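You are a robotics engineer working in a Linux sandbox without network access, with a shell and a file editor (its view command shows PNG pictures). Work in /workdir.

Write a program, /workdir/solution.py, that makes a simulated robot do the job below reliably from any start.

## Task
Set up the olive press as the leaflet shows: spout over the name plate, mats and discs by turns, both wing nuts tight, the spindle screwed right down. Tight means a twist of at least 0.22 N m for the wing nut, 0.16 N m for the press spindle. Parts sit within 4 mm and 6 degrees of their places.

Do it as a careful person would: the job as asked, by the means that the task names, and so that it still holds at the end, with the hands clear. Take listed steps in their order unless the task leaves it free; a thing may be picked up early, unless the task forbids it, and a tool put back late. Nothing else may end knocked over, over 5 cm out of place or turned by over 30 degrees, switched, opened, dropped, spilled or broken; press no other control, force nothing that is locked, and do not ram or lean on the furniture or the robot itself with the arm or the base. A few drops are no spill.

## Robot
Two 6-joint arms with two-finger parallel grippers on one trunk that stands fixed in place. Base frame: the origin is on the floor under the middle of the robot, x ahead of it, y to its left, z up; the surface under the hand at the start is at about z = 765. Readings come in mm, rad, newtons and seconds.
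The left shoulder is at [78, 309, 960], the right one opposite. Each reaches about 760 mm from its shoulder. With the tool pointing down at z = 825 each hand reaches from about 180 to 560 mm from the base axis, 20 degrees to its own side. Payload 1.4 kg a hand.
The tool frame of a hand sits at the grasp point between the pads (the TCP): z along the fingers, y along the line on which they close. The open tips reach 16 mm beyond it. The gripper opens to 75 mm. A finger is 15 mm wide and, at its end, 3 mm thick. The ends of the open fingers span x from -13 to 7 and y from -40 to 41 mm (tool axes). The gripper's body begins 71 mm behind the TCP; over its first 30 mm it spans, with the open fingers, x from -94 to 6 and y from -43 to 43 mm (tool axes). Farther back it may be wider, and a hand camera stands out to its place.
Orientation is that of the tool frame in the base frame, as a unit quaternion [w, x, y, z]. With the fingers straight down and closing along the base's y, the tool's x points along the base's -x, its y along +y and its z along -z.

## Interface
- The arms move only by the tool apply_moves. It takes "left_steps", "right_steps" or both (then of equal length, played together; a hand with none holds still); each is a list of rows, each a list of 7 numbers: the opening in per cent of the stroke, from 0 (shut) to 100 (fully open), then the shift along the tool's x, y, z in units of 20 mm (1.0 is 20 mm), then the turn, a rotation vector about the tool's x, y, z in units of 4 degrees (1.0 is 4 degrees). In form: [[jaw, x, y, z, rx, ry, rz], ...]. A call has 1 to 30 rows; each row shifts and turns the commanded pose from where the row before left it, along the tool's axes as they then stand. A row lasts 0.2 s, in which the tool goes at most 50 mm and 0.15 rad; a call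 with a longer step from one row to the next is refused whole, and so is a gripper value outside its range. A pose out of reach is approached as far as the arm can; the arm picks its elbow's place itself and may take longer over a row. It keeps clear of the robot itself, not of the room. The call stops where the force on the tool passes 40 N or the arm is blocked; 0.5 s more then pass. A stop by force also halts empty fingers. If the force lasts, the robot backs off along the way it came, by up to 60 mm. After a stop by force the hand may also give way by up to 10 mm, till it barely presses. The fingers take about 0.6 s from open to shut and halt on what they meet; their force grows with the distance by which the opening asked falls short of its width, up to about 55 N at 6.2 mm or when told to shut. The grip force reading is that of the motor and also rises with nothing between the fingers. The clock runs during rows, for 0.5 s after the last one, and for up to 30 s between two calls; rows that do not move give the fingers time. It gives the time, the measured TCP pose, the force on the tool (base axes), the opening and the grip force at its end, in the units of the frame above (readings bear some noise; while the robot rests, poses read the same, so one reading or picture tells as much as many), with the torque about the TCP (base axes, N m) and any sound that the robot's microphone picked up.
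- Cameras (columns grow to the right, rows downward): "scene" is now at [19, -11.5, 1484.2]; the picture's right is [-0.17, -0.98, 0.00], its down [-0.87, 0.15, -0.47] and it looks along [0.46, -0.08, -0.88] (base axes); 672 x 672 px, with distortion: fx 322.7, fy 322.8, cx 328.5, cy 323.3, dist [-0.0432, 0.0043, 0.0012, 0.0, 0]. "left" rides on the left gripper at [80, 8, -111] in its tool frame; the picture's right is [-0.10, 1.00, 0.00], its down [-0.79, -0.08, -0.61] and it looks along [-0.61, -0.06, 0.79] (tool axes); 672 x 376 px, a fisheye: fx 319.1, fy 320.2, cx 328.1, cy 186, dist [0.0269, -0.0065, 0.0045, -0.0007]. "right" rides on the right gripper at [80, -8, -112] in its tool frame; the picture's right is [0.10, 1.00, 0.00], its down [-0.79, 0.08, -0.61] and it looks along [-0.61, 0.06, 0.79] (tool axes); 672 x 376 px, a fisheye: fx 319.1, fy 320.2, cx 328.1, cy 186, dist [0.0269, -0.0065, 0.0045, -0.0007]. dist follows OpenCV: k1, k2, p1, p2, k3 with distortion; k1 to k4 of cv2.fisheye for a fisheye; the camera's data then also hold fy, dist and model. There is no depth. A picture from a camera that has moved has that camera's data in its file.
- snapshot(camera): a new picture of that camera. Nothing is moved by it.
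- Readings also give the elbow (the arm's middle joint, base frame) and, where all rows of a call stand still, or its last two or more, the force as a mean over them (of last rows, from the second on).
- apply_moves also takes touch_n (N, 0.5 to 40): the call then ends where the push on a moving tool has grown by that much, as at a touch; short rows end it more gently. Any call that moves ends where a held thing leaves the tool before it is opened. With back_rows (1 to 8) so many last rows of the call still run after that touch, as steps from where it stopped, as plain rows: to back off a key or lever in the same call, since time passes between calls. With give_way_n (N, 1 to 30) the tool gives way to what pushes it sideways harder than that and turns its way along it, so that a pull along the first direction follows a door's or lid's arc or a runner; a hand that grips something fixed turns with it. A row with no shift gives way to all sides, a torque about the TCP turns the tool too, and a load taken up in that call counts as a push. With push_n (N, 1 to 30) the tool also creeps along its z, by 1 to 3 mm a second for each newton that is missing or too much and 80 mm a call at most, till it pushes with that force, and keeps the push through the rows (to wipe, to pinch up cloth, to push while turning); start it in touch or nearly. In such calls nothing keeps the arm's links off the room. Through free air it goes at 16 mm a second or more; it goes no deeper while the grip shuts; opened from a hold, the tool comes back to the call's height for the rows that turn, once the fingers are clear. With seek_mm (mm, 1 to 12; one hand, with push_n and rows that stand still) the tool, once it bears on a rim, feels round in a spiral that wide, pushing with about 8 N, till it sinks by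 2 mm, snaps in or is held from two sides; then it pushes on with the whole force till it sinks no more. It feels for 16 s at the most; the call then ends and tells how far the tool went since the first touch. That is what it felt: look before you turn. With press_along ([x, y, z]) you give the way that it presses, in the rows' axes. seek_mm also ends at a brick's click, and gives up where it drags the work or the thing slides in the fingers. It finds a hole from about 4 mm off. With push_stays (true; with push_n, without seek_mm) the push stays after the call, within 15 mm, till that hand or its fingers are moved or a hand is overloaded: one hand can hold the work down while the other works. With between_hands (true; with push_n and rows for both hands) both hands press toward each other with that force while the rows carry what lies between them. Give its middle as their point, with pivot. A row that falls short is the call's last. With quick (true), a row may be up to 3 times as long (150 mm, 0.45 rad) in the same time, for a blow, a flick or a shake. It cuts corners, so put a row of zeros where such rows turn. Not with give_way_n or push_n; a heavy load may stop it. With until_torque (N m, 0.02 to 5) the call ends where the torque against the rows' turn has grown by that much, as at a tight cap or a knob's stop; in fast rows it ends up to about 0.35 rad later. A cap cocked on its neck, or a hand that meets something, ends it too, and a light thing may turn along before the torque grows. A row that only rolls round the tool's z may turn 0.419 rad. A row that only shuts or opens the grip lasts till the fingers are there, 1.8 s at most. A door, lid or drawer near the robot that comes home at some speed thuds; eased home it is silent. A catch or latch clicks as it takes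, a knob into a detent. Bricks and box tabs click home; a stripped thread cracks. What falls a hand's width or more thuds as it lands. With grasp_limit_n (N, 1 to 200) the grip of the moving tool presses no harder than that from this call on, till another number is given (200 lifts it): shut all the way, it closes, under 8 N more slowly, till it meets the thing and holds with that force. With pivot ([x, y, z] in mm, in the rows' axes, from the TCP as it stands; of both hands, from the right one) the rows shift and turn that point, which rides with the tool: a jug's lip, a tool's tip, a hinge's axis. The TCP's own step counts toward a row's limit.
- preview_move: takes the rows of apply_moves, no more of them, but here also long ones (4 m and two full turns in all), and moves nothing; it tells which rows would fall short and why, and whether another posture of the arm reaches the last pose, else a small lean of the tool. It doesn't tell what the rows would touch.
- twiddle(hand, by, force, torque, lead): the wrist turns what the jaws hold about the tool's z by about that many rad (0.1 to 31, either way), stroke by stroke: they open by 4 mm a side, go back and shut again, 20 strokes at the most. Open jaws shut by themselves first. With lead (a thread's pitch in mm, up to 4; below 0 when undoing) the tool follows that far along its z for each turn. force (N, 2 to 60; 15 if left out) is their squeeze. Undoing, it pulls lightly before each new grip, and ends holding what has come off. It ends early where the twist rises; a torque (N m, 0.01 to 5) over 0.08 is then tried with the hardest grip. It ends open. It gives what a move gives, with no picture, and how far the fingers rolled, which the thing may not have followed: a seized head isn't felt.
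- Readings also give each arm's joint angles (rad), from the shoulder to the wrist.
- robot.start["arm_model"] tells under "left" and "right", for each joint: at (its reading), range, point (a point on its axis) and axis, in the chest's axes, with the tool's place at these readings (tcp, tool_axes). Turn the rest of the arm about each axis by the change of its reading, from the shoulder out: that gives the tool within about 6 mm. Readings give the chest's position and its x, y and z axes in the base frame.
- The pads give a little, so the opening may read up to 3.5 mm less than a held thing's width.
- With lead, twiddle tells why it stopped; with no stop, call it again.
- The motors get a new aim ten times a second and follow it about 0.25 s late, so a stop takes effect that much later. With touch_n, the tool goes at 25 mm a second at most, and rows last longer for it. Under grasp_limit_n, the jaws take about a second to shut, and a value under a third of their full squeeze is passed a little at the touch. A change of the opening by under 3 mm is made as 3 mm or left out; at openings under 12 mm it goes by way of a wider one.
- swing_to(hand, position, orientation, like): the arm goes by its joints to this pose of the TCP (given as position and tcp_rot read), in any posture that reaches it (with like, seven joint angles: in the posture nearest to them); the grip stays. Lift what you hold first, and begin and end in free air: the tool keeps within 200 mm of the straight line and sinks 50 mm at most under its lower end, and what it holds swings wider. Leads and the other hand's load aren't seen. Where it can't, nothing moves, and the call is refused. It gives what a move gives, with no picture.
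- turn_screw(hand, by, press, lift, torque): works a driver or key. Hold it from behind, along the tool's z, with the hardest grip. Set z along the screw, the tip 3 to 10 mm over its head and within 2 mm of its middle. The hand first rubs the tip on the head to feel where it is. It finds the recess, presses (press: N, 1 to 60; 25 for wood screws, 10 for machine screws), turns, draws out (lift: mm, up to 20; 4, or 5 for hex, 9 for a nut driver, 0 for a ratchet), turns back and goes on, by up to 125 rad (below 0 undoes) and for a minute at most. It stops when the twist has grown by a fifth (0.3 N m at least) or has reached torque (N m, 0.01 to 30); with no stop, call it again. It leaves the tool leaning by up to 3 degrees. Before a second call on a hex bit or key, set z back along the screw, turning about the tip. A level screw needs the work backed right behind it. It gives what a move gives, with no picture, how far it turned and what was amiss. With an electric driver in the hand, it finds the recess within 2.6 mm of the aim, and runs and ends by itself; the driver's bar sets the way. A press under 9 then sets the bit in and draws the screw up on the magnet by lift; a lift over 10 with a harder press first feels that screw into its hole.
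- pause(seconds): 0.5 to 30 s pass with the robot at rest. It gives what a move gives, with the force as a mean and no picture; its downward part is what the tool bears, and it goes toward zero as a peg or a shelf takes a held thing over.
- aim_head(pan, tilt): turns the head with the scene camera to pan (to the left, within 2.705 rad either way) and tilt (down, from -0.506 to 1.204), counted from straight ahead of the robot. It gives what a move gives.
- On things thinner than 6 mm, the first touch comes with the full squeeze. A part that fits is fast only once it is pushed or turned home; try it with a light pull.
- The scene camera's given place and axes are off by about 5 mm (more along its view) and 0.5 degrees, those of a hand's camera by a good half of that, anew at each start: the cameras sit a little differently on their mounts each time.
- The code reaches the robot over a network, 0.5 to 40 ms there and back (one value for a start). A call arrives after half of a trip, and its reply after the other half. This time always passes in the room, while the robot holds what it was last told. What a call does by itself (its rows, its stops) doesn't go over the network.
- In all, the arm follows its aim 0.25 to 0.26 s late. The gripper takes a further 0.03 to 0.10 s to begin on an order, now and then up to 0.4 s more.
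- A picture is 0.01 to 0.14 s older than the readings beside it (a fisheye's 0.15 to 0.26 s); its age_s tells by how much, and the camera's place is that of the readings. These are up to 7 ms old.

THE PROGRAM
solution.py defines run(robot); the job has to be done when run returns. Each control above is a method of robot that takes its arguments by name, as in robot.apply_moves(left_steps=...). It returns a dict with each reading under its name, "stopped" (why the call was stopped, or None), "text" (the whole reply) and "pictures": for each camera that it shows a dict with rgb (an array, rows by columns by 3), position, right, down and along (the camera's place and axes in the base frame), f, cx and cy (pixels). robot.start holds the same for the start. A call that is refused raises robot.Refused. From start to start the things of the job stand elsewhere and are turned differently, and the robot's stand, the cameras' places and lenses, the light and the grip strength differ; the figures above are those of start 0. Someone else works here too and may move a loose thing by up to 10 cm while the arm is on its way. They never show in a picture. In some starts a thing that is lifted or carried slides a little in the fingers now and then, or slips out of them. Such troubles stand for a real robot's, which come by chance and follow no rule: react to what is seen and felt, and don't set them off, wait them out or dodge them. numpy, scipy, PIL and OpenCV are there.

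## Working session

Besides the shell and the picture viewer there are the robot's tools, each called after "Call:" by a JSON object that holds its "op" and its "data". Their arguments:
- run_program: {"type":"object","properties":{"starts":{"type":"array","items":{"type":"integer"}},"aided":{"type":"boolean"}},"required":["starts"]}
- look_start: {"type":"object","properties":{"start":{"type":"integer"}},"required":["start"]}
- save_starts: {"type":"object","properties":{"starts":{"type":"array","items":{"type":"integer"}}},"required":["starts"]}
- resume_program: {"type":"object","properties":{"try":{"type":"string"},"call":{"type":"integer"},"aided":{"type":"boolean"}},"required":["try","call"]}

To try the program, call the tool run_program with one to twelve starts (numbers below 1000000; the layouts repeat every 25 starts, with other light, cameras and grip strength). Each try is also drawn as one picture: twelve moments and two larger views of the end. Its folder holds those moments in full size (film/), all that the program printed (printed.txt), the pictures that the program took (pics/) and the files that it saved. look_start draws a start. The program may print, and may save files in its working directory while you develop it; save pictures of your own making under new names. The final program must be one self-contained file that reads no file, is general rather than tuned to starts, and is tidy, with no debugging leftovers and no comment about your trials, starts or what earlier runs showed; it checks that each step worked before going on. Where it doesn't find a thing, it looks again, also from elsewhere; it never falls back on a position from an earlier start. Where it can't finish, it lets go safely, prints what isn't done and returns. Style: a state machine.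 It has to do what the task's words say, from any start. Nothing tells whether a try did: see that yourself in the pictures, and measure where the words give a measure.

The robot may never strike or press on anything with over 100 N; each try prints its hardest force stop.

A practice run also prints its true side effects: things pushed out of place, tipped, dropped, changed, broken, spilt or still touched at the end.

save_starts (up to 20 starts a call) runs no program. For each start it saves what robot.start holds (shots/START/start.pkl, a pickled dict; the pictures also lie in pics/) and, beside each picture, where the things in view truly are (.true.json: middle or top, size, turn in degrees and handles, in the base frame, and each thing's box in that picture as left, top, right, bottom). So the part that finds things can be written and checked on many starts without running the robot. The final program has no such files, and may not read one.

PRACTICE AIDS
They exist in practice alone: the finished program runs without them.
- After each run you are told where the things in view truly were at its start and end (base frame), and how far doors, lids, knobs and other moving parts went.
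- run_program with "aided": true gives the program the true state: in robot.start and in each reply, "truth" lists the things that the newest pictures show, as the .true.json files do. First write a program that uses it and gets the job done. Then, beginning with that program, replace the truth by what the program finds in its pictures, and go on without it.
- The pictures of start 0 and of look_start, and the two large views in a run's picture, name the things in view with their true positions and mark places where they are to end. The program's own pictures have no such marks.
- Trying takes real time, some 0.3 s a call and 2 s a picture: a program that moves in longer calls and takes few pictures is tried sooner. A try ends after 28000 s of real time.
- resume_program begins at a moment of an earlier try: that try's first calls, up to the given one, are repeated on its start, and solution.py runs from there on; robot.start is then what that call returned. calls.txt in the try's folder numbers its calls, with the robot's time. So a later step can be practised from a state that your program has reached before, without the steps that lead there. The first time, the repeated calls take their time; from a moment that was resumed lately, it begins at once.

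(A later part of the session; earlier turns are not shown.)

```bash
cd /workdir && cat src/27_handling.py src/50_world.py src/70_skills.py
```

```text
# ------------------------------------------------------------------ how each part lies and is held

Grip = collections.namedtuple("Grip", "T width cost firm", defaults=(0.0, False))
Rest = collections.namedtuple("Rest", "T evidence period step steady", defaults=(1, 1, True))
Part = collections.namedtuple("Part", "weight squeeze tint turns rests grips twist reluctance", defaults=(0, 0.0))
Thread = collections.namedtuple("Thread", "lead length torque grips")
Step = collections.namedtuple("Step", "name y z onto mouth drop", defaults=(0.0,))

ROUND, TWOFOLD = headings(0, 360, 10), headings(0, 360, 180)
SHALLOW = ((PAD, 0.0), ((1.0, 0.0, 9.5), 2.0), ((4.0, 0.0, 10.5), 4.0))
# Colours beside the felt's, as logarithms of red over green and green over blue, and how far each may be off.
STEEL, WOOD, STRAW, BRASS = (-0.01, -0.05, 0.13, 0.17), (0.22, 0.27, 0.15, 0.22), (0.15, 0.25, 0.13, 0.17), (0.26, 0.7, 0.18, 0.32)


def tipped(about_x, about_y, middle):
    """The turn of a part about a point of its axis, in degrees."""
    return raised(pose(rot(np.radians([about_x, about_y, 0]))) @ pose(p=-middle * UP), middle)


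def lying(about_x, about_y, middle, height):
    return raised(tipped(about_x, about_y, middle), height - middle)


def round_grips(width, heights, ways=(0,)):
    return [Grip(grasp((0, 0, z), heading, pitch), width, 0.5 * abs(z - heights[0]) + 0.05 * pitch)
            for z in heights for heading in ways for pitch in range(0, 51, 5)]


def pin_grips():
    return [Grip(grasp((0, 0, 52), 0, pitch, pad=pad), 12, cost + 0.04 * pitch)
            for pitch in range(20, 101, 5) for pad, cost in SHALLOW]


def block_grips():
    return round_grips(55.5, (14,)) + [Grip(grasp((0, 0, 12), 0, pitch), 55.5, 3) for pitch in range(60, 360, 10)]


def beam_grips():
    return [Grip(tipped(0, face, 10) @ grasp((0, y, z), 90, pitch), width, cost + (y / 45) ** 2 + 0.02 * abs(pitch - 20))
            for face, z, width, cost in ((0, 12, 32, 0), (90, 14, 20, 2), (180, 12, 32, 0), (270, 14, 20, 2))
            for y in range(-80, 81, 20) for pitch in range(-30, 81, 10)]


def nut_grips(pitches, ends_cost):
    return [Grip(grasp((0, 0, z), heading, pitch), width, cost + 0.05 * abs(pitch), firm) for pitch in pitches
            for z, heading, width, cost, firm in ((12, 22.5, 19.5, 0, True), (12, -22.5, 19.5, 0, True), (16.5, 90, 41, ends_cost, False))]


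def fallen_nut_grips():
    return [Grip(grasp((0, 0, 15), 90, pitch, pad=pad), 41, 8 + cost) for pitch in range(60, 301, 10) for pad, cost in SHALLOW]


def handle_grips(leans):
    hub = [Grip(grasp((0, 0, 52), heading, pitch), 24, 0.1 * abs(heading) + 0.04 * abs(pitch), True)
           for heading in (0, 15, -15) for pitch in range(-10, 56, 5)]
    clear_of_hub = ((24, -20), (24, -10), (24, 0), (24, 10), (26, 20), (28, 30), (-28, 10), (-26, 20), (-24, 30), (-24, 40), (-24, 50))
    return hub + [Grip(grasp((x, 0, HANDLE_Z), 0, pitch, lean, (-1, 0, 8.5)), 12, 2 + 0.02 * abs(pitch) + 0.02 * abs(lean))
                  for x, pitch in clear_of_hub for lean in leans]


def shaft_grips():
    return [Grip(grasp((0, 0, z), 90 + aside, pitch, pad=(0, 0, 8)), 15, 2 + 0.03 * abs(abs(pitch) - 90) + 0.03 * abs(aside))
            for pitch, z in ((70, 16), (80, 18), (90, 20), (100, 22), (110, 24), (120, 25), (-70, 29), (-80, 30), (-90, 31), (-100, 29))
            for aside in range(-45, 46, 15)]


UPRIGHT = np.eye(4)
PARTS = dict(
    pan=Part(1.8, 40, STEEL, UPRIGHT[None], [Rest(UPRIGHT, 22, 360, 30)], round_grips(58, (17, 18.5), range(0, 360, 15)), 180, 7.0),
    mat=Part(0.25, 25, STRAW, ROUND, [Rest(UPRIGHT, 10)], round_grips(59, (9.5, 11, 12.5))),
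    spindle=Part(1.2, 45, STEEL, TWOFOLD, [Rest(UPRIGHT, 10, 180, 10, False), Rest(lying(91, 0, 50, 12.3), 10, 360, 10)],
                 handle_grips(range(-135, 136, 15)) + shaft_grips(), 20, 2.5),
    nut=Part(0.3, 25, BRASS, TWOFOLD, [Rest(UPRIGHT, 4, 180, 15), Rest(lying(95, 0, 6, 9.5), 6, 360, 15)],
             nut_grips(range(-10, 51, 5), 8) + fallen_nut_grips(), 0, 0.7),
    block=Part(0.6, 30, WOOD, ROUND, [Rest(UPRIGHT, 7), Rest(tipped(0, 180, 13), 8), Rest(lying(0, 90, 13, 27.5), 14, 360, 15)],
               block_grips()),
    beam=Part(1.0, 50, WOOD, TWOFOLD,
              [Rest(UPRIGHT, 16, 180, 5), Rest(lying(0, 90, 10, 16), 16, 360, 5), Rest(tipped(0, 180, 10), 16, 180, 5)], beam_grips()),
    disc=Part(1.0, 30, STEEL, ROUND, [Rest(UPRIGHT, 7)], round_grips(59, (5, 7, 8, 9, 10, 11))),
    pin=Part(0.5, 50, STEEL, np.vstack([ROUND, ROUND @ tipped(180, 0, PIN_LENGTH / 2)]),
             [Rest(UPRIGHT, 12, steady=False), Rest(lying(0, 90, PIN_LENGTH / 2, 6), 20, 180, 10)], pin_grips()))
THREADS = dict(nut=Thread(1.5, 9.0, 0.47, nut_grips(range(20, 56, 5), 0)), spindle=Thread(4.6, 25.0, 0.42, handle_grips(range(-60, 61, 15))))

# The leaflet's order: each part's seat over the base, the thing that it goes onto, the height of that one's mouth,
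# and how far over its seat the part is let go.
STEPS = (Step("pan", 0, 32.4, "base", 38), Step("pin", 0, 35.9, "pan", PAN_PLATFORM),
         Step("mat", 0, 46.4, "pin", PIN_LENGTH, 2), Step("disc", 0, 59.4, "pin", PIN_LENGTH, 6),
         Step("mat", 0, 64.4, "pin", PIN_LENGTH, 2), Step("disc", 0, 77.4, "pin", PIN_LENGTH, 6),
         Step("mat", 0, 82.4, "pin", PIN_LENGTH, 2), Step("block", 0, 95.4, "pin", PIN_LENGTH),
         Step("beam", 0, POST_SHOULDER, "base", POST_TOP), Step("nut", POST_Y, 161, "base", POST_TOP),
         Step("nut", -POST_Y, 161, "base", POST_TOP), Step("spindle", 0, 146.5, "beam", 20))


# ------------------------------------------------------------------ what is known of the room

def about(point, origin, cov):
    """The covariance of a pose at origin whose turns, as given in cov, are about another point."""
    L = np.eye(6)
    L[:3, 3:] = np.cross(np.eye(3), np.subtract(origin, point)).T
    return L @ cov @ L.T


def slippage(grip, size):
    """The covariance of a thing's slip between the pads."""
    return about((1, 0, 7), grip[:3, 3], np.diag(np.r_[1, 0.3, 1, np.radians([0.7, 2, 1.2])] ** 2) * size ** 2)


class World:
    """One Kalman filter over the arms' errors and the poses of the things on the table."""

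    def __init__(self, arms):
        self.arms, self.members, self.cov = list(arms), [], np.zeros((0, 0))
        for arm in arms:
            cov, H = np.diag(ERROR_SPREAD ** 2), arm.slope(np.eye(4))[:3]
            self.add(arm, cov - cov @ H.T @ np.linalg.solve(H @ cov @ H.T + 25 * np.eye(3), H @ cov))

    @property
    def bodies(self):
        return [m for m, _ in self.members if isinstance(m, Body)]

    def named(self, *names):
        return [b for b in self.bodies if b.name in names]

    def others(self, *bodies):
        return [b for b in self.bodies if b not in bodies]

    def rows(self, member):
        first = 0
        for m, size in self.members:
            if m is member:
                return np.arange(first, first + size)
            first += size
        return np.zeros(0, int)

    def add(self, member, cov):
        self.remove(member)
        self.members.append((member, len(cov)))
        self.cov = block_diag(self.cov, cov)

    def add_all(self, bodies, cov):
        self.members += [(body, 6) for body in bodies]
        self.cov = block_diag(self.cov, cov)

    def remove(self, member):
        rows = self.rows(member)
        self.cov = np.delete(np.delete(self.cov, rows, 0), rows, 1)
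        self.members = [entry for entry in self.members if entry[0] is not member]

    def loosen(self, member, cov):
        rows = self.rows(member)
        self.cov[np.ix_(rows, rows)] += cov

    def attach(self, body, arm, grip, cov):
        body.holder, body.local, arm.held = arm, grip, body
        self.add(body, cov)

    def detach(self, arm, cov):
        body, T = arm.held, arm.held.T
        body.holder, body.local, arm.held, arm.weight = None, T, None, 0.0
        self.add(body, cov)

    def forget_rest(self, arm):
        """Lets the posture's share of the arm's errors fade as the arm travels."""
        kept, arm.travel = np.exp(-0.02 - arm.travel / 1.0), 0.0
        rows = self.rows(arm)[REST]
        arm.errors[REST] *= kept
        self.cov[rows] *= kept
        self.cov[:, rows] *= kept
        self.cov[rows, rows] += (1 - kept ** 2) * ERROR_SPREAD[REST] ** 2

    def absorb(self, arm, view, bodies, widely=False):
        """Corrects the arm's errors and the poses by those of the bodies that the picture confirms."""
        view.T = arm.T @ arm.mount
        outline = Outline(view, bodies, self.others(*bodies))
        bodies = [b for b, amount in zip(bodies, np.bincount(outline.owner, outline.weight, len(bodies))) if amount > 6]
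        while bodies:
            H = np.zeros((6 + 6 * len(bodies), len(self.cov)))
            H[:6, self.rows(arm)] = arm.slope(arm.mount)
            for i, body in enumerate(bodies):
                H[6 * i + 6:6 * i + 12, self.rows(body)] = body.axes
                if body.holder:
                    H[6 * i + 6:6 * i + 12, self.rows(body.holder)] = body.holder.slope(body.local)
            before = H @ self.cov @ H.T + block_diag(spread(0.25, 0.25, 0.08, 0.08), *map(view.doubt, bodies))
            blur = max(np.sqrt(np.trace(before[3:6, 3:6])) * view.focal[0], 1.5 * np.sqrt(np.diag(before)[6:].max()))
            means, others = [m.T for m in (view, *bodies)], self.others(*bodies)
            outline, copies, reaches = Outline(view, bodies, others), [b.copy() for b in bodies], [4, 3, 2]
            if widely:
                copies[0].shift(snap(view, outline, bodies[0].p, np.linalg.inv(np.linalg.inv(before)[6:, 6:])))
            elif blur < 6:
                view.T = nudged(view.T, -snap(view, outline, view.T[:3, 3], before[:6, :6] + spread(1.5, 1.5, 0.3, 0.3)))
            else:
                reaches = [r for r in (40, 24, 14, 8) if r < 4 * blur] + [5, 3, 2]
            share, amount, after = fit(view, copies, before, others, reaches, means)
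            view.seen.update(zip(bodies, zip(share, amount)))
            if share.min() > CONFIRMED:
                change = np.concatenate([difference(m.T, T) for m, T in zip((view, *copies), means)])
                gain = np.linalg.solve(before, H @ self.cov).T
                self.cov -= gain @ (before - after) @ gain.T
                self.cov = (self.cov + self.cov.T) / 2
                for member, _ in self.members:
                    member.shift(gain[self.rows(member)] @ change)
            view.T = arm.T @ arm.mount
            bodies = [b for b, s in zip(bodies, share) if share.min() <= CONFIRMED < s]

    def look(self, arm, doubtful=(), twist=0):
        """Takes a picture and learns from it. Doubtful bodies are sought widely; the first may be twisted by so many degrees."""
        self.forget_rest(arm)
        view = arm.view()
        for corners in hull_at(round(arm.other.opening)).pieces:
            view.cover(apply(arm.other.T, corners))
        pitch = self.rows(arm)[3]
        if self.cov[pitch, pitch] > np.radians(1.0) ** 2:
            self.absorb(arm, view, self.named("tray", "base"))
        self.absorb(arm, view, self.others(*doubtful))
        if twist:
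            retwist([view], doubtful[0], twist, self.others(doubtful[0]))
        for body in doubtful:
            self.allow_leap(view, body)
            self.absorb(arm, view, [body], widely=True)
        return view

    def allow_leap(self, view, body):
        """Gives up a body's known pose if the picture speaks clearly for one well off it, as after a slip or a push."""
        small, large = (slippage(body.local, size) if body.holder else spread(1, 0.6, 1, 2) * size ** 2 for size in (0.7, 3.5))
        others, wide = self.others(body), body.axes @ large @ body.axes.T
        share, amount, _ = fit_one(view, body.copy(), body.axes @ small @ body.axes.T, others, (4, 3, 2))
        if amount > 15:
            far = body.copy(nudged(body.T, snap(view, Outline(view, [body], others), body.p, wide)))
            if fit_one(view, far, wide, others, (4, 3, 2))[0] > max(share + 0.08, CONFIRMED + 0.05):
                self.loosen(body, large)


# ------------------------------------------------------------------ what the hands do

def close_on(hold, T, squeeze):
    """Takes the open fingers from their stand-off to the tool pose T and shuts them on the part."""
    arm = hold.arm
    arm.settle(hold.back(T, 18), within=1.2, tries=2)
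    arm.line(T, 4.0, shake=0.6)
    if np.linalg.norm(arm.miss(T)) > 1.5:
        arm.settle(T, within=1.2, tries=2)
    if np.linalg.norm(arm.miss(T)) > 4.5:
        raise Setback("something is in the fingers' way")
    arm.set_jaws(0, grasp_limit_n=squeeze)
    if not hold.grip.width - 6 < arm.opening < hold.grip.width + 3:
        raise Setback("the fingers shut to %.0f mm, not %.0f" % (arm.opening, hold.grip.width))


def pose_in_fingers(arm, body, grip):
    """The part's pose on the tool once the pads have centred it and turned it square to them."""
    x = difference(inv(arm.T) @ body.T @ grip.T, np.eye(4))
    return nudged(np.eye(4), x * [1, 0, 1, 0, 1, 0]) @ inv(grip.T)


def let_go(hold):
    arm = hold.arm
    arm.jaw = float(hold.opening)
    arm.relax()
    arm.follow([arm.goal] * 4)
    if arm.opening < hold.opening - 4:
        arm.follow([arm.goal] * 4)
    arm.trace(list(itertools.takewhile(arm.reaches, [hold.back(arm.aim, d) for d in np.arange(5, STAND_OFF + 1, 5)])))


def wind(arm, axis, degrees, lead, step=5.0, **how):
    """Takes the tool clockwise round an upright axis and down along the thread."""
    start = moved(arm.aim, -axis)
    angles = np.linspace(0, degrees, int(abs(degrees) / step) + 2)[1:]
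    arm.trace([turned(-np.radians(a), axis - UP * lead * a / 360) @ start for a in angles], **how)


def lower_into(arm, seated, mouth):
    """Lowers the held part from a mouth, given as a shift from the tool pose at its seat; tells whether it went down."""
    depth = mouth[2]
    for sunk in [3.0, *np.arange(7.0, depth - 2, 9.0), max(depth + 1, 7.0)]:
        shift = np.r_[mouth[:2] * np.clip((11 - sunk) / 8, 0, 1), depth - sunk]
        arm.line(moved(seated, shift), 3.0, shake=0.6)
        if arm.miss(seated)[2] - max(shift[2], 0) > 3.3:
            arm.line(moved(seated, shift - 2 * UP), shake=1.0)
            if arm.miss(seated)[2] - max(shift[2], 0) > 3.3:
                return False
    return True


def start_thread(arm, lead):
    """Turns the held nut or spindle onto its thread; tells by a light pull whether it has caught."""
    wind(arm, arm.held.p, FIRST_TURN, lead, press=2.0, shake=0.6)
    arm.relax()
    before = arm.aim
    arm.line(raised(before, 13), 3.0, shake=1.0)
    caught = arm.miss(before)[2] < 5.5
    if caught:
        arm.line(before)
    return caught


def tighten(arm, axis, degrees, torque):
    """Turns on with the hardest grip; tells whether, within that angle, the twist was reached or began to pry the jaws open."""
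    arm.set_jaws(0, grasp_limit_n=200)
    shut = arm.opening
    while arm.torque[2] < (0.75 * torque if arm.opening > shut + 1 else torque):
        if degrees < 1:
            return False
        step = min(np.clip(20 * (torque - arm.torque[2]), 2, 6), degrees)
        wind(arm, axis, step, 0, 2.0)
        degrees -= step
    return True
```

```bash
cd /workdir && cat src/40_arm.py src/60_plan.py
```

```text
# ------------------------------------------------------------------ the arms

STIFFNESS = np.array([80e3, 80e3, 80e3, 10e3, 10e3, 10e3])
FRICTION = np.radians([0.1, 0.27, 0.24, 0.24, 0.15, 0.1])
SHAKE = np.radians([0.4, 0.8, -0.8, 0.8, -0.65, 0.65])
TREMOR = (1, -0.85, 0.72, -0.6, 0.5, -0.4, 0.3, -0.2, 0)
# An arm's errors: joint offsets, sag per N m, the pose of its foot, and a rest that depends on the posture.
ERROR_MEAN = np.r_[np.zeros(6), np.radians([0, 0.04, 0.05, 0.3, 1.0, 0]), 0, 0, -1, 0, np.radians(-0.6), 0, np.zeros(6)]
ERROR_SPREAD = np.r_[np.radians([0.3, 0.5, 0.6, 3.0, 1.5, 2.0, 1e-3, 0.05, 0.12, 0.25, 1.0, 1e-3]),
                     13, 6, 2, np.radians([0.25, 0.4, 0.01]), 0.7, 0.7, 0.6, np.radians([0.15, 0.15, 0.15])]
REST = slice(18, 24)


class Arm:
    """One arm: its readings, its errors and the rows that move it."""

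    def __init__(self, robot, hand):
        self.robot, self.hand, self.other = robot, hand, None
        self.errors = ERROR_MEAN.copy()
        self.held, self.weight, self.mishaps = None, 0.0, []
        self.q, self.travel, self.known = np.zeros(6), 0.0, (None, None)
        self.read(robot.start)
        self.command, self.jaw, self.play = self.reading.copy(), STROKE, 0.0
        self.relax()
        self.mount = camera_mount(robot.start["pictures"][hand], self.reading)

    def read(self, reply):
        w, x, y, z = reply[self.hand + "_tcp_rot"]
        self.reading = pose(Rotation.from_quat([x, y, z, w]).as_matrix(), reply[self.hand + "_position"])
        self.opening = reply[self.hand + "_opening"]
        self.force, self.torque = np.array(reply[self.hand + "_wrist_force"]), np.array(reply[self.hand + "_ft_torque"])
        self.angles = a = reply[self.hand + "_joint angles"]
        side = 1 if self.hand == "right" else -1
        q = np.array([side * a[0], a[1], a[3], a[4], side * (np.pi / 2 - a[5]), -side * a[6]])
        self.travel += np.linalg.norm(q - self.q)
        self.q = q

    def shift(self, x):
        self.errors = self.errors + x

    def bend(self, q, errors):
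        """By how much the joints truly stand off their readings."""
        T, points, axes = arm_frames(self.hand, q)
        load = np.zeros(6)
        for centre, newtons, n in (((points[1] + points[2]) / 2, 11.8, 2), ((points[2] + points[3]) / 2, 9.8, 3),
                                   (points[4], 4.9, 4), (apply(T, [-35, 0, -100]), 8.8, 6)):
            lever = (centre - points[:n]) / 1000
            load[:n] += newtons * (lever[:, 0] * axes[:n, 1] - lever[:, 1] * axes[:n, 0])
        return errors[:6] + errors[6:12] * load - [self.play, 0, 0, 0, 0, 0]

    def footing(self, errors):
        foot = pose(p=shoulder(self.hand))
        return nudged(foot, errors[12:18]) @ inv(foot)

    def true_pose(self, q, errors=None):
        """Where the tool truly is when the joints read q."""
        e = self.errors if errors is None else errors
        return self.footing(e) @ arm_frames(self.hand, q + self.bend(q, e))[0] @ nudged(np.eye(4), e[REST])

    @property
    def T(self):
        key = (self.q.tobytes(), self.errors.tobytes(), self.play)
        if key != self.known[0]:
            self.known = (key, self.true_pose(self.q))
        return self.known[1]

    @property
    def grip(self):
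        return self.held.local if self.held else np.eye(4)

    def joints(self, T):
        """The readings at which the tool truly is at T, and the spare reach there; rougher for many poses at once."""
        true, spare = joints_for(self.hand, inv(self.footing(self.errors)) @ T @ inv(nudged(np.eye(4), self.errors[REST])))
        q = true - self.errors[:6]
        for _ in range(2 if T.ndim == 2 else 0):
            q = true - self.bend(q, self.errors)
        return q, spare

    def send(self, postures, **options):
        """Commands these joint angles, one row each."""
        rows, ends = [], []
        for q in postures:
            T = arm_frames(self.hand, np.clip(q, LIMITS[:, 0] + 0.01, LIMITS[:, 1] - 0.01))[0]
            at = before = ends[-1] if ends else self.command
            step = difference(T, before)
            n = int(max(np.linalg.norm(step[:3]) / 48, np.linalg.norm(step[3:]) / 0.145)) + 1
            for k in range(n):
                D = inv(at) @ nudged(before, step * (k + 1) / n)
                shift, turn = D[:3, 3].round(1), np.degrees(rotvec(D[:3, :3])).round(2)
                at = at @ pose(rot(np.radians(turn)), shift)
                ends.append(at)
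                rows.append([100 * self.jaw / STROKE, *(shift / 20).tolist(), *(turn / 4).tolist()])
        for i in range(0, len(rows), 30):
            reply = self.robot.apply_moves(**{self.hand + "_steps": rows[i:i + 30]}, **options)
            self.read(reply)
            self.other.read(reply)
            stopped = reply["stopped"] or "out of reach" in reply["text"] and "the %s arm fell short" % self.hand
            self.command = self.reading.copy() if stopped else ends[i:i + 30][-1]
            self.play = np.radians(0.1) * np.tanh((joints_for(self.hand, self.command)[0][0] - self.q[0]) / 0.002)
            if stopped:
                self.relax()
                raise Interrupted(stopped)

    def restate(self):
        """Gives the robot the commanded pose outright; rows count from it, and a stop leaves it only roughly known."""
        x, y, z, w = Rotation.from_matrix(self.command[:3, :3]).as_quat().tolist()
        with contextlib.suppress(self.robot.Refused):
            self.read(self.robot.swing_to(hand=self.hand, position=self.command[:3, 3].tolist(), orientation=[w, x, y, z],
                                          like=list(self.angles)))

    def relax(self):
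        """Takes the place where the arm has got to as its goal."""
        self.goal, self.lead, self.trim = self.q.copy(), np.zeros(6), np.zeros(6)

    def follow(self, postures, shake=0.0, press=0.0, **options):
        """Takes the joints through these angles, leading each by its friction; a dying tremor frees them from it at the end."""
        commands = []
        for q in postures:
            self.lead, self.goal = np.clip(self.lead + (q - self.goal), -FRICTION, FRICTION), q
            lifting = jacobian(self.hand, q, apply(arm_frames(self.hand, q)[0], self.grip[:3, 3]))[2]
            middle = q + self.trim + lifting * (self.weight - press) / STIFFNESS
            commands.append(middle + self.lead)
        if shake:
            self.lead = np.zeros(6)
            commands += [middle + a * SHAKE for a in TREMOR if abs(a) <= shake]
        self.send(commands, **options)

    @property
    def aim(self):
        return self.true_pose(self.goal)

    def reaches(self, T):
        return ease_of(*self.joints(T)) > -2.5

    def trace(self, poses, **how):
        if not all(map(self.reaches, poses)):
            raise Setback("a pose is out of the %s arm's reach" % self.hand)
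        self.follow([self.joints(T)[0] for T in poses], **how)

    def line(self, T, step=10.0, **how):
        start = self.aim
        x = difference(T, start)
        n = int(max(np.linalg.norm(x[:3]), 100 * np.linalg.norm(x[3:])) / step) + 1
        self.trace([nudged(start, x * k / n) for k in range(1, n + 1)], **how)

    def miss(self, T):
        """By how much the tool, or the foot of what it holds, stands off its place for the tool pose T."""
        return ((self.T - T) @ self.grip)[:3, 3]

    def settle(self, T, within=0.6, tries=4):
        """Brings the tool to T, trimming the command by what is missing."""
        for _ in range(tries):
            self.line(T, 6.0, shake=1.0)
            if np.linalg.norm(self.miss(T) * [1, 1, 0.4]) < within:
                return
            self.trim += 0.35 * (self.goal - self.q)

    def set_jaws(self, opening, **options):
        if opening != self.jaw or options:
            self.jaw = float(opening)
            self.send([joints_for(self.hand, self.command)[0]], **options)

    def bulk(self, q):
        """The hand and the forearm at these joint angles, as things that the other arm keeps clear of."""
        _, points, axes = arm_frames(self.hand, q)
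        along = unit(points[3] - points[2])
        forearm = pose(np.column_stack([np.cross(axes[2], along), axes[2], along]), points[2])
        return [Body("hand", HAND_BULK, self.true_pose(q)), Body("forearm", FOREARM_BULK, self.footing(self.errors) @ forearm)]

    def view(self):
        view = View(self.robot.snapshot(camera=self.hand)["pictures"][self.hand])
        T = self.T
        view.T = T @ self.mount
        side = 1 if self.hand == "right" else -1
        rack = block_corners((6, -20), (-side * (self.opening / 2 + 20), side * (36 - self.opening / 2)), (-64, -80))
        for corners in (*finger_corners(self.opening), rack, block_corners((5, -90), (-40, 0, 40), (-73, -120))):
            view.cover(apply(T, corners))
        return view

    def slope(self, local):
        """How the pose of something on the tool changes with each of the arm's errors."""
        T = self.T @ local
        steps = np.diag(ERROR_SPREAD * 0.01)
        return np.array([difference(self.true_pose(self.q, self.errors + d) @ local, T) / d.sum() for d in steps]).T


# ------------------------------------------------------------------ planning

class Room:
    """Things to keep clear of."""

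    def __init__(self, bodies):
        self.bodies = [(b.shape, inv(b.T)) for b in bodies]
        self.beads = np.vstack([np.c_[apply(b.T, b.shape.beads[:, :3]), b.shape.beads[:, 3]] for b in bodies])
        corners = [apply(b.T, b.shape.beads[:, :3]) for b in bodies]
        self.bounds = [(c.min(0) - 40, c.max(0) + 40) for c in corners]

    def distances(self, pts, radius=0.0):
        gap = np.minimum(pts[:, 2] - TABLE, 30.0 + radius)
        for (shape, back), (lo, hi) in zip(self.bodies, self.bounds):
            near = np.all((pts > lo) & (pts < hi), 1)
            if near.any():
                gap[near] = np.minimum(gap[near], shape.distance(apply(back, pts[near])))
        return gap - radius

    def distance(self, pts, radius=0.0):
        return self.distances(pts, radius).min()

    def hand_gap(self, T, opening):
        hull = hull_at(round(opening))
        local = (self.beads[:, :3] - T[:3, 3]) @ T[:3, :3]
        near = (local[:, 2] < 50) & (np.abs(local[:, 1]) < 95) & (np.abs(local[:, 0]) < 135)
        return min(self.distance(apply(T, hull.corners)), np.min(hull.distance(local[near]) - self.beads[near, 3], initial=30.0))

    def load_gap(self, shape, T):
        local = (self.beads[:, :3] - T[:3, 3]) @ T[:3, :3]
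        near = np.all((local > shape.beads[:, :3].min(0) - 35) & (local < shape.beads[:, :3].max(0) + 35), 1)
        return min(self.distance(apply(T, shape.beads[:, :3]), shape.beads[:, 3]),
                   np.min(shape.distance(local[near]) - self.beads[near, 3], initial=30.0))

    def bears(self, body):
        """Whether a body may rest as it lies: not inside anything, but on something."""
        return np.mean(self.distances(body.core) < 0) < 0.25 and self.load_gap(body.shape, raised(body.T, -8)) < 1

    def gap(self, arm, q):
        """The least distance from the arm at these joint angles, with its load, to anything."""
        T, points = arm.true_pose(q), arm_frames(arm.hand, q)[1]
        links = np.array([points[3], points[4], 0.7 * points[3] + 0.3 * points[2]])
        gap = min(self.hand_gap(T, arm.opening), self.distance(links, 38.0))
        return min(gap, self.load_gap(arm.held.shape, T @ arm.grip)) if arm.held else gap


def route(arm, room, goal):
    """Legs of joint angles that take the arm to the goal pose with room to spare."""
    ends = [(arm.goal, arm.aim), (arm.joints(goal)[0], goal)]
    floors = [min(room.gap(arm, q), 6.0) - 1.0 for q, _ in ends]

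    def clear(postures, most):
        for q in postures:
            p = arm.true_pose(q)[:3, 3]
            wanted = min(most, *[f + 0.2 * max(np.linalg.norm(p - T[:3, 3]) - 70, 0) for f, (_, T) in zip(floors, ends)])
            if room.gap(arm, q) < wanted:
                return False
        return True

    def between(a, b):
        steps = np.linspace(0, 1, int(np.abs((b - a) * [550, 500, 400, 250, 200, 150]).max() / 14) + 3)[1:-1]
        return (a + s * (b - a) for s in sorted(steps, key=lambda s: (s * 7.3) % 1))

    def exits(q, T, most):
        found = [[q]]
        for way in [UP] + [unit([np.cos(a), np.sin(a), rise]) for rise in (1.5, 0.5) for a in np.radians([180, 140, 220, 100, 260])]:
            leg = [q]
            for k in range(1, 17):
                step, spare = arm.joints(pose(T[:3, :3], T[:3, 3] + 15 * k * way))
                if ease_of(step, spare) < -2.5 * (k < 4) or not clear([step], most):
                    break
                leg = leg + [step]
                if k in (3, 6, 9, 12, 16):
                    found.append(leg)
        return found

    for most in (22.0, 10.0):
        if clear(between(ends[0][0], ends[1][0]), most):
            return [arm.goal], ends[1][0], []
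        pairs = sorted(itertools.product(*[exits(q, T, most) for q, T in ends]), key=lambda pair: len(pair[0]) + len(pair[1]))
        for out, back in pairs:
            if clear(between(out[-1], back[-1]), most):
                return out, back[-1], back[-2::-1]
    raise Setback("no free way for the " + arm.hand + " arm")


def sweep(a, b):
    """Joint angles from a to b, slow at both ends."""
    s = np.linspace(0, 1, int(np.abs(b - a).max() * 13) + 3)[1:]
    return list(a + (s - 0.1 * np.sin(2 * np.pi * s))[:, None] * (b - a))


def travel(arm, room, goal):
    out, over, back = route(arm, room, goal)
    postures = out[1:] + sweep(out[-1], over) + back
    arm.restate()
    arm.trim = np.zeros(6)
    arm.follow(postures + postures[-1:])


def vantages(arm, room, target, eyes):
    """Tool poses with the camera at the workable ones of these places and the target beside or below the fingers."""
    for eye in eyes:
        best = (0.0, None)
        for heading, pitch in itertools.product(range(-90, 91, 10), (0, 10, 20, 30, 40)):
            R = grasp((0, 0, 0), heading, pitch)[:3, :3]
            T = pose(R, eye - R @ arm.mount[:3, 3])
            x, y, z = unit(apply(inv(T @ arm.mount), target))
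            across, below = np.degrees(np.arctan2([abs(x), -y], z))
            freedom = min(max(across - 28, below - 6), 50 - across, 27 - below, below + 12)
            if freedom > 2 and ease_of(*joints_for(arm.hand, T)) > 8:
                q, spare = arm.joints(T)
                score = min(freedom, 9) + 0.2 * min(ease_of(q, spare), 25)
                if score > best[0] and ease_of(q, spare) > 0 and room.gap(arm, q) > 25:
                    best = (score, T)
        if best[1] is not None:
            yield best[1]


def around(target, bearing, rise, distance):
    bearing, rise = np.radians([bearing, rise])
    return target + distance * np.array([np.cos(bearing) * np.cos(rise), np.sin(bearing) * np.cos(rise), np.sin(rise)])
```

```bash
cd /workdir && cat src/65_moves.py src/55_find.py
```

```text
# ------------------------------------------------------------------ choosing arms and grips

STAND_OFF, HOVER, FIRST_TURN = 40.0, 12.0, 60


class Hold(collections.namedtuple("Hold", "arm grip turn opening way")):
    """How a part is taken, and the way, in the tool's axes, by which the open fingers leave it."""

    def back(self, T, distance=STAND_OFF):
        return T @ pose(p=distance * self.way)


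def effort(arm, tools):
    """The cost of tool poses near the arm's limits or like those at which something went wrong."""
    ease = ease_of(*arm.joints(tools))
    wariness = sum(6 * np.exp(-np.sum((tools - T) ** 2 @ [12, 12, 12, 70.0 ** -2], -1)) for T in arm.mishaps)
    return np.where(ease > 1, np.maximum(24 - ease, 0) ** 2 / 45 + wariness, np.inf)


def tightness(gap):
    return np.where(gap > 0.2, 0.5 * np.maximum(4 - gap, 0) ** 2, np.inf)


class Berth:
    """A pose in which a part lies or is to lie, and the cost there of each arm, grip and equal turn of the part."""

    def __init__(self, arms, room, body, grips, turns, rises, swing=0):
        self.arms, self.room, self.body, self.grips, self.turns, self.rises = arms, room, body, grips, turns, rises
        held = turns @ np.array([grip.T for grip in grips])[:, None]
        self.tools = raised(body.T @ held, rises[0])
        self.stations = [raised(body.T @ held, dz) for dz in np.linspace(*rises, 4)[1:]]
        self.stations += [body.T @ turn @ held for turn in headings(-swing, 0, 20)]
        lowest = self.tools[..., 2, 3] + np.array([(T[:, 2, :3] @ hull_at(round(grip.width) + 8).corners.T).min(1)
                                                   for T, grip in zip(self.tools, grips)])
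        self.floor = tightness(lowest - TABLE)
        common = np.array([grip.cost for grip in grips])[:, None] + 12 * self.tools[..., 2, 1] ** 2 + self.floor
        self.cost = np.array([effort(arm, np.array([self.tools, *self.stations[2:]])).max(0) + common for arm in arms])
        self.holds = {}

    def check(self, index):
        """Adds to one cost what nearness to other things costs; tells whether that was known already."""
        if index in self.holds:
            return True
        arm, grip, turn, T = self.arms[index[0]], self.grips[index[1]], self.turns[index[2]], self.tools[index[1:]]
        carried = min(self.room.hand_gap(station[index[1:]], grip.width) for station in [self.tools, *self.stations])
        part = Room([self.body.copy(T @ inv(grip.T))])
        best = (np.inf, None)
        ways = (unit(T[2, :3] * [1, 0, 1]), 0.0), (-UP, 0.5)
        for (way, detour), (spare, risk) in itertools.product(ways, ((16, 0.0), (8, 1.0))):
            hold = Hold(arm, grip, turn, min(grip.width + spare, STROKE), way)
            backs = [hold.back(T, d) for d in (0, 8, 20, STAND_OFF)]
            if tightness(carried) + detour + risk < best[0] and effort(arm, backs[-1]) < np.inf:
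                cost = tightness(min(carried, *[self.room.hand_gap(back, hold.opening) for back in backs])) + detour + risk
                if cost < best[0] and min(part.hand_gap(back, hold.opening) for back in backs) > 0.2:
                    best = (cost, hold)
        self.cost[index] += best[0] - self.floor[index[1:]] - 1.0
        self.holds[index] = best[1]
        return False


def cheapest_chain(berths, legs):
    """The cost and the legs of the best way to take a part from the first berth to the second, by way of others."""
    table = np.array([berth.cost.min(2).ravel() for berth in berths])
    while True:
        reached, came = np.r_[0.0, np.full(len(berths) - 1, np.inf)], {}
        for _ in range(legs):
            lifted = reached[:, None] + table
            total = lifted.min(0) + table + 12.0
            for i in np.flatnonzero(total.min(1) < reached - 1e-6):
                k = total[i].argmin()
                reached[i], came[i] = total[i, k], (lifted[:, k].argmin(), k)
        chain, known, i = [], True, 1
        while i in came:
            source, k = came[i]
            leg = []
            for j in (source, i):
                a, g = divmod(k, len(berths[j].grips))
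                index = (a, g, berths[j].cost[a, g].argmin())
                known &= berths[j].check(index)
                table[j, k] = berths[j].cost[a, g].min()
                leg.append((berths[j], berths[j].holds[index]))
            chain, i = [leg] + chain, source
        if known:
            return reached[1], chain


def free_spots(world, room):
    """Places between the trays and on them that lie farthest from everything."""
    rims = np.vstack([apply(b.T, b.shape.beads[:, :3])[:, :2] for b in world.named("tray", "base")])
    spots = np.array(tiles(rims.min(0), rims.max(0), 15))
    spots = spots[Delaunay(rims).find_simplex(spots[:, None, :2] + [(-40, 0), (40, 0), (0, -40), (0, 40)]).min(1) >= 0]
    clearance = np.array([np.linalg.norm(room.beads[:, :2] - spot[:2], axis=1).min() for spot in spots])
    for _ in range(3):
        spot = spots[clearance.argmax()]
        clearance[np.linalg.norm(spots - spot, axis=1) < 50] = 0
        yield spot + FELT * UP * (room.distance(spot[None] + 4 * UP) < 0)


def lift_height(room, body):
    return next((dz for dz in range(25, 110, 5) if room.load_gap(body.shape, raised(body.T, dz)) > 10), 110)


def plan_move(world, body, seat=None, rises=None):
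    """The cost of bringing a part to its seat, or without one to a free spot, and the legs of the way."""
    part, arms = PARTS[body.name], world.arms
    room = Room(world.others(body))
    grips = part.grips + ([Grip(inv(body.local), body.holder.opening + 2)] if body.holder else [])
    start = Berth(arms, room, body, grips, part.turns, (0, lift_height(room, body)))
    if body.holder:
        index = (arms.index(body.holder), len(grips) - 1, 0)
        start.cost[:] = np.inf
        start.cost[index], start.holds[index] = 0.0, None

    def relays(drop=0):
        stays = [body.copy(moved(T, spot)) for spot in free_spots(world, room) for rest in part.rests if rest.steady
                 for T in headings(0, rest.period, 20, rest.T)]
        return [Berth(arms, room, stay, grips, part.turns, (drop, drop + 30))
                for stay in stays if room.load_gap(stay.shape, raised(stay.T, 6)) > 4]

    if seat is None:
        for drop in (0, 6, 15, 35):
            plans = [plan for relay in relays(drop) for plan in [cheapest_chain([start, relay], 1)] if plan[1]]
            if plans:
                return min(plans, key=lambda plan: plan[0])
        return np.inf, []
    threaded = body.name in THREADS
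    goal = Berth(arms, room, body.copy(seat), grips, ROUND if threaded else part.turns, rises, FIRST_TURN * threaded)
    cost, chain = cheapest_chain([start, goal], 1)
    return (cost, chain) if cost < 30 else cheapest_chain([start, goal, *relays()], 3)


def plan_stroke(berth, yaw, handicap):
    """The holds at both ends of the longest clockwise stroke for a nut or the spindle, and its angle."""
    steps = len(ROUND)
    firsts = [int(np.ceil(np.degrees(yaw) / 10)) + half for half in (0, steps // 2)]
    order = (np.array(firsts)[:, None] - np.arange(16)) % steps
    extra = np.array([[handicap(arm, grip) for grip in berth.grips] for arm in berth.arms])
    while True:
        mean = np.cumsum(berth.cost[:, :, order], 3) / np.arange(1, 17)
        worth = 10.0 * np.arange(16) - 6 * mean - extra[:, :, None, None] - np.where(np.arange(16) < 3, np.inf, 0)
        a, g, half, n = np.unravel_index(worth.argmax(), worth.shape)
        if worth.max() == -np.inf:
            raise Setback("no hold to turn the %s by" % berth.body.name)
        if all([berth.check((a, g, i)) for i in order[half, :n + 1]]):
            first, last = (berth.holds[a, g, order[half, i]] for i in (0, n))
            return first._replace(turn=TWOFOLD[half]), last, 10 * n - (-np.degrees(yaw)) % 10


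# ------------------------------------------------------------------ finding things

LOOSE, PERCHED, SOCKETED = spread(6, 8, 10, 8), spread(3, 5, 6, 8), spread(1, 0.2, 1.5, 8)


def find_furniture(view):
    """The base, the trays and the leaflet in the head camera's picture, with their joint covariance."""
    maps, found = EdgeMaps(view), []
    for name, stances, count in (("base", headings(-90, 91, 6), 1), ("tray", headings(-135, 45, 4), 2),
                                 ("leaflet", headings(-45, 46, 3), 1)):
        pattern = Body(name, SHAPES[name], np.eye(4))
        tries = [pattern.copy(T) for T in maps.candidates(pattern, stances, tiles((200, -550), (790, 550), 300), 300, 9)]
        shares = {b: fit_one(view, b, spread(8, 6, 0.5, 3), found[:1], (6, 4, 3, 2))[0] for b in tries}
        for body in sorted(tries, key=lambda b: -shares[b]):
            same = [b for b in found if b.name == name]
            if shares[body] > 0.42 and len(same) < count and all(np.linalg.norm(body.p - b.p) > 230 for b in same):
                found.append(body)
        if name != "leaflet" and sum(b.name == name for b in found) < count:
            return None
    for body in found:
        body.T = turned(yaw_of(body.T), [*body.p[:2], TABLE])
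    cov = block_diag(spread(5, 7, 0.5, 0.5), *[spread(25, 0.05, 0.02, 4)] * len(found))
    return found, fit(view, found, cov, reaches=(6, 4, 3, 2))[2][6:, 6:] + block_diag(*[spread(1, 0.01, 0.01, 0.3)] * len(found))


class Search:
    """The pictures taken in search of missing parts; these may be as they were lost, or on perches on the press."""

    def __init__(self, world, lost, perches):
        self.world, self.lost, self.perches = world, lost, perches
        self.views, self.eyes, self.maps, self.leads = [], [], {}, {}
        middles = np.array([b.p[:2] for b in world.named("tray", "base")])
        self.bounds = middles.min(0) - (210, 250), middles.max(0) + (170, 250)
        self.ground = np.array(tiles(*self.bounds, 25))
        self.need = 0.1 + sum(np.exp(-np.sum((self.ground - b.p)[:, :2] ** 2, 1) / 140 ** 2) for b in lost or world.named("tray"))

    def covered(self, view):
        return view.shows(view.project(self.ground)) * np.clip(2.2 - np.linalg.norm(self.ground - view.T[:3, 3], axis=1) / 240, 0, 1)

    def add(self, view):
        self.need *= 1 - 0.6 * self.covered(view)
        self.eyes.append(view.T[:3, 3])
        felt = np.vstack([view.tints(tray) for tray in self.world.named("tray")])
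        if len(felt) > 10:
            view.felt = np.median(felt, 0)
            known = Outline(view, self.world.named("base"), self.world.named(*PARTS))
            cv2.polylines(view.free, np.int32(known.uv[:, None] + known.run[:, None] * [[-3], [3]] + 0.5), False, 0, 2)
            self.views.append(view)

    def overlooks(self, sample_view):
        """Arms and tool poses over and between the trays, those first that show the most ground still to be searched."""
        middles = np.array([b.p[:2] for b in self.world.named("tray")])
        view, found = copy.copy(sample_view), []
        for arm, spot, heading, pitch in itertools.product(
                self.world.arms, tiles(middles.min(0) - (230, 120), middles.max(0) + (70, 120), 50), (-30, 0, 30), (0, 20)):
            T = grasp(spot + 165 * UP, heading, pitch)
            view.T = T @ arm.mount
            if effort(arm, T[None])[0] < 2 and all(np.linalg.norm(view.T[:3, 3] - eye) > 70 for eye in self.eyes):
                found.append((self.covered(view) @ self.need, arm, T))
        return [(arm, T) for _, arm, T in sorted(found, key=lambda f: -f[0])]

    def leads_in(self, view, name):
        """Poses in which the view may show such a part, each with the evidence that it needs and its covariance."""
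        if view not in self.maps:
            self.maps[view] = EdgeMaps(view)
        base, pattern, upright = self.world.named("base")[0], Body(name, SHAPES[name], np.eye(4)), PARTS[name].rests[0]
        centres = [c + (FELT + 3) * UP for c in tiles(*self.bounds, 130)] + list(apply(base.T, [(0, y, BASE_TOP) for y in (-50, 50)]))
        centres = [c for c in centres if np.linalg.norm(c - view.T[:3, 3]) < 450
                   and view.shows(view.project(np.array(tiles(c[:2] - 65, c[:2] + 65, 30)))).mean() > 0.15]
        for rest in PARTS[name].rests:
            stances = headings(0, rest.period, rest.step, rest.T)
            for T in self.maps[view].candidates(pattern, stances, centres, 130, 6, lambda b: self.colour_share(b, [view]) > 0.2):
                yield T, rest.evidence, LOOSE
        yield from ((b.T, upright.evidence, LOOSE) for b in self.lost if b.name == name)
        stands = [(apply(b.T, b.shape.sockets[name]), 2.5, SOCKETED) for b in self.world.named("tray") if name in b.shape.sockets]
        for foot, evidence, cov in stands + [(foot, upright.evidence, PERCHED) for foot in self.perches.get(name, ())]:
            stances = [pattern.copy(moved(T, foot)) for T in headings(0, upright.period, 10)]
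            yield likeliest([view], stances, self.world.bodies).T, evidence, cov

    def colour_share(self, body, views):
        tint = np.array(PARTS[body.name].tint)
        tints = np.vstack([view.tints(body, self.world.bodies) - view.felt for view in views])
        return np.sum(np.linalg.norm((tints - tint[:2]) / tint[2:], axis=1) < 1) / (len(tints) + 5)

    def weigh(self, body, first, needed, cov):
        """Fits a lead in all views near it; gives its merit, over 1 if it is sure, and its covariance."""
        others = self.world.bodies
        views = sorted((v for v in self.views if v is first or np.linalg.norm(body.p - v.T[:3, 3]) < 520),
                       key=lambda v: (v is not first) * np.linalg.norm(body.p - v.T[:3, 3]))
        for view in views:
            trial = body.copy()
            share, amount, after = fit_one(view, trial, cov + spread(0.5, 0.2, 0.3, 0.3), others, (8, 5, 3, 2))
            if share > 0.25 and amount > 8:
                body.T, cov = trial.T, after
            elif view is first:
                return 0.0, cov
        share, amount = np.array([fit_one(v, body.copy(), spread(0.7, 0.7, 1, 1), others, (2,))[:2] for v in views]).T
        colour = self.colour_share(body, views)
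        evidence = (share - 0.3) @ amount * min(colour + 0.2, 0.7) * (colour > 0.25)
        return min(evidence / needed, max(10 * share @ amount / (amount.sum() + 3) - 3, 0) ** 4), cov

    def find(self, name, count, least):
        """Adds up to so many parts of this kind, of at least this merit, to the world."""
        found = []
        for view in self.views if count else ():
            if (view, name) not in self.leads:
                self.leads[view, name] = list(self.leads_in(view, name))
            for T, needed, cov in self.leads[view, name]:
                body = Body(name, SHAPES[name], T)
                found.append((*self.weigh(body, view, needed, cov), body))
        for merit, cov, body in sorted(found, key=lambda f: -f[0]):
            others = self.world.bodies
            if count and merit > least and Room(others).bears(body):
                if name == "pan":
                    retwist(self.views, body, 180, others, reluctance=0.0)
                if name == "beam":
                    body.T = likeliest(self.views, [body.copy(body.T @ tipped(0, a, 10)) for a in range(0, 360, 15)], others).T
                self.world.add(body, cov + spread(0.7, 0.3, 1, 2))
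                count -= 1
```

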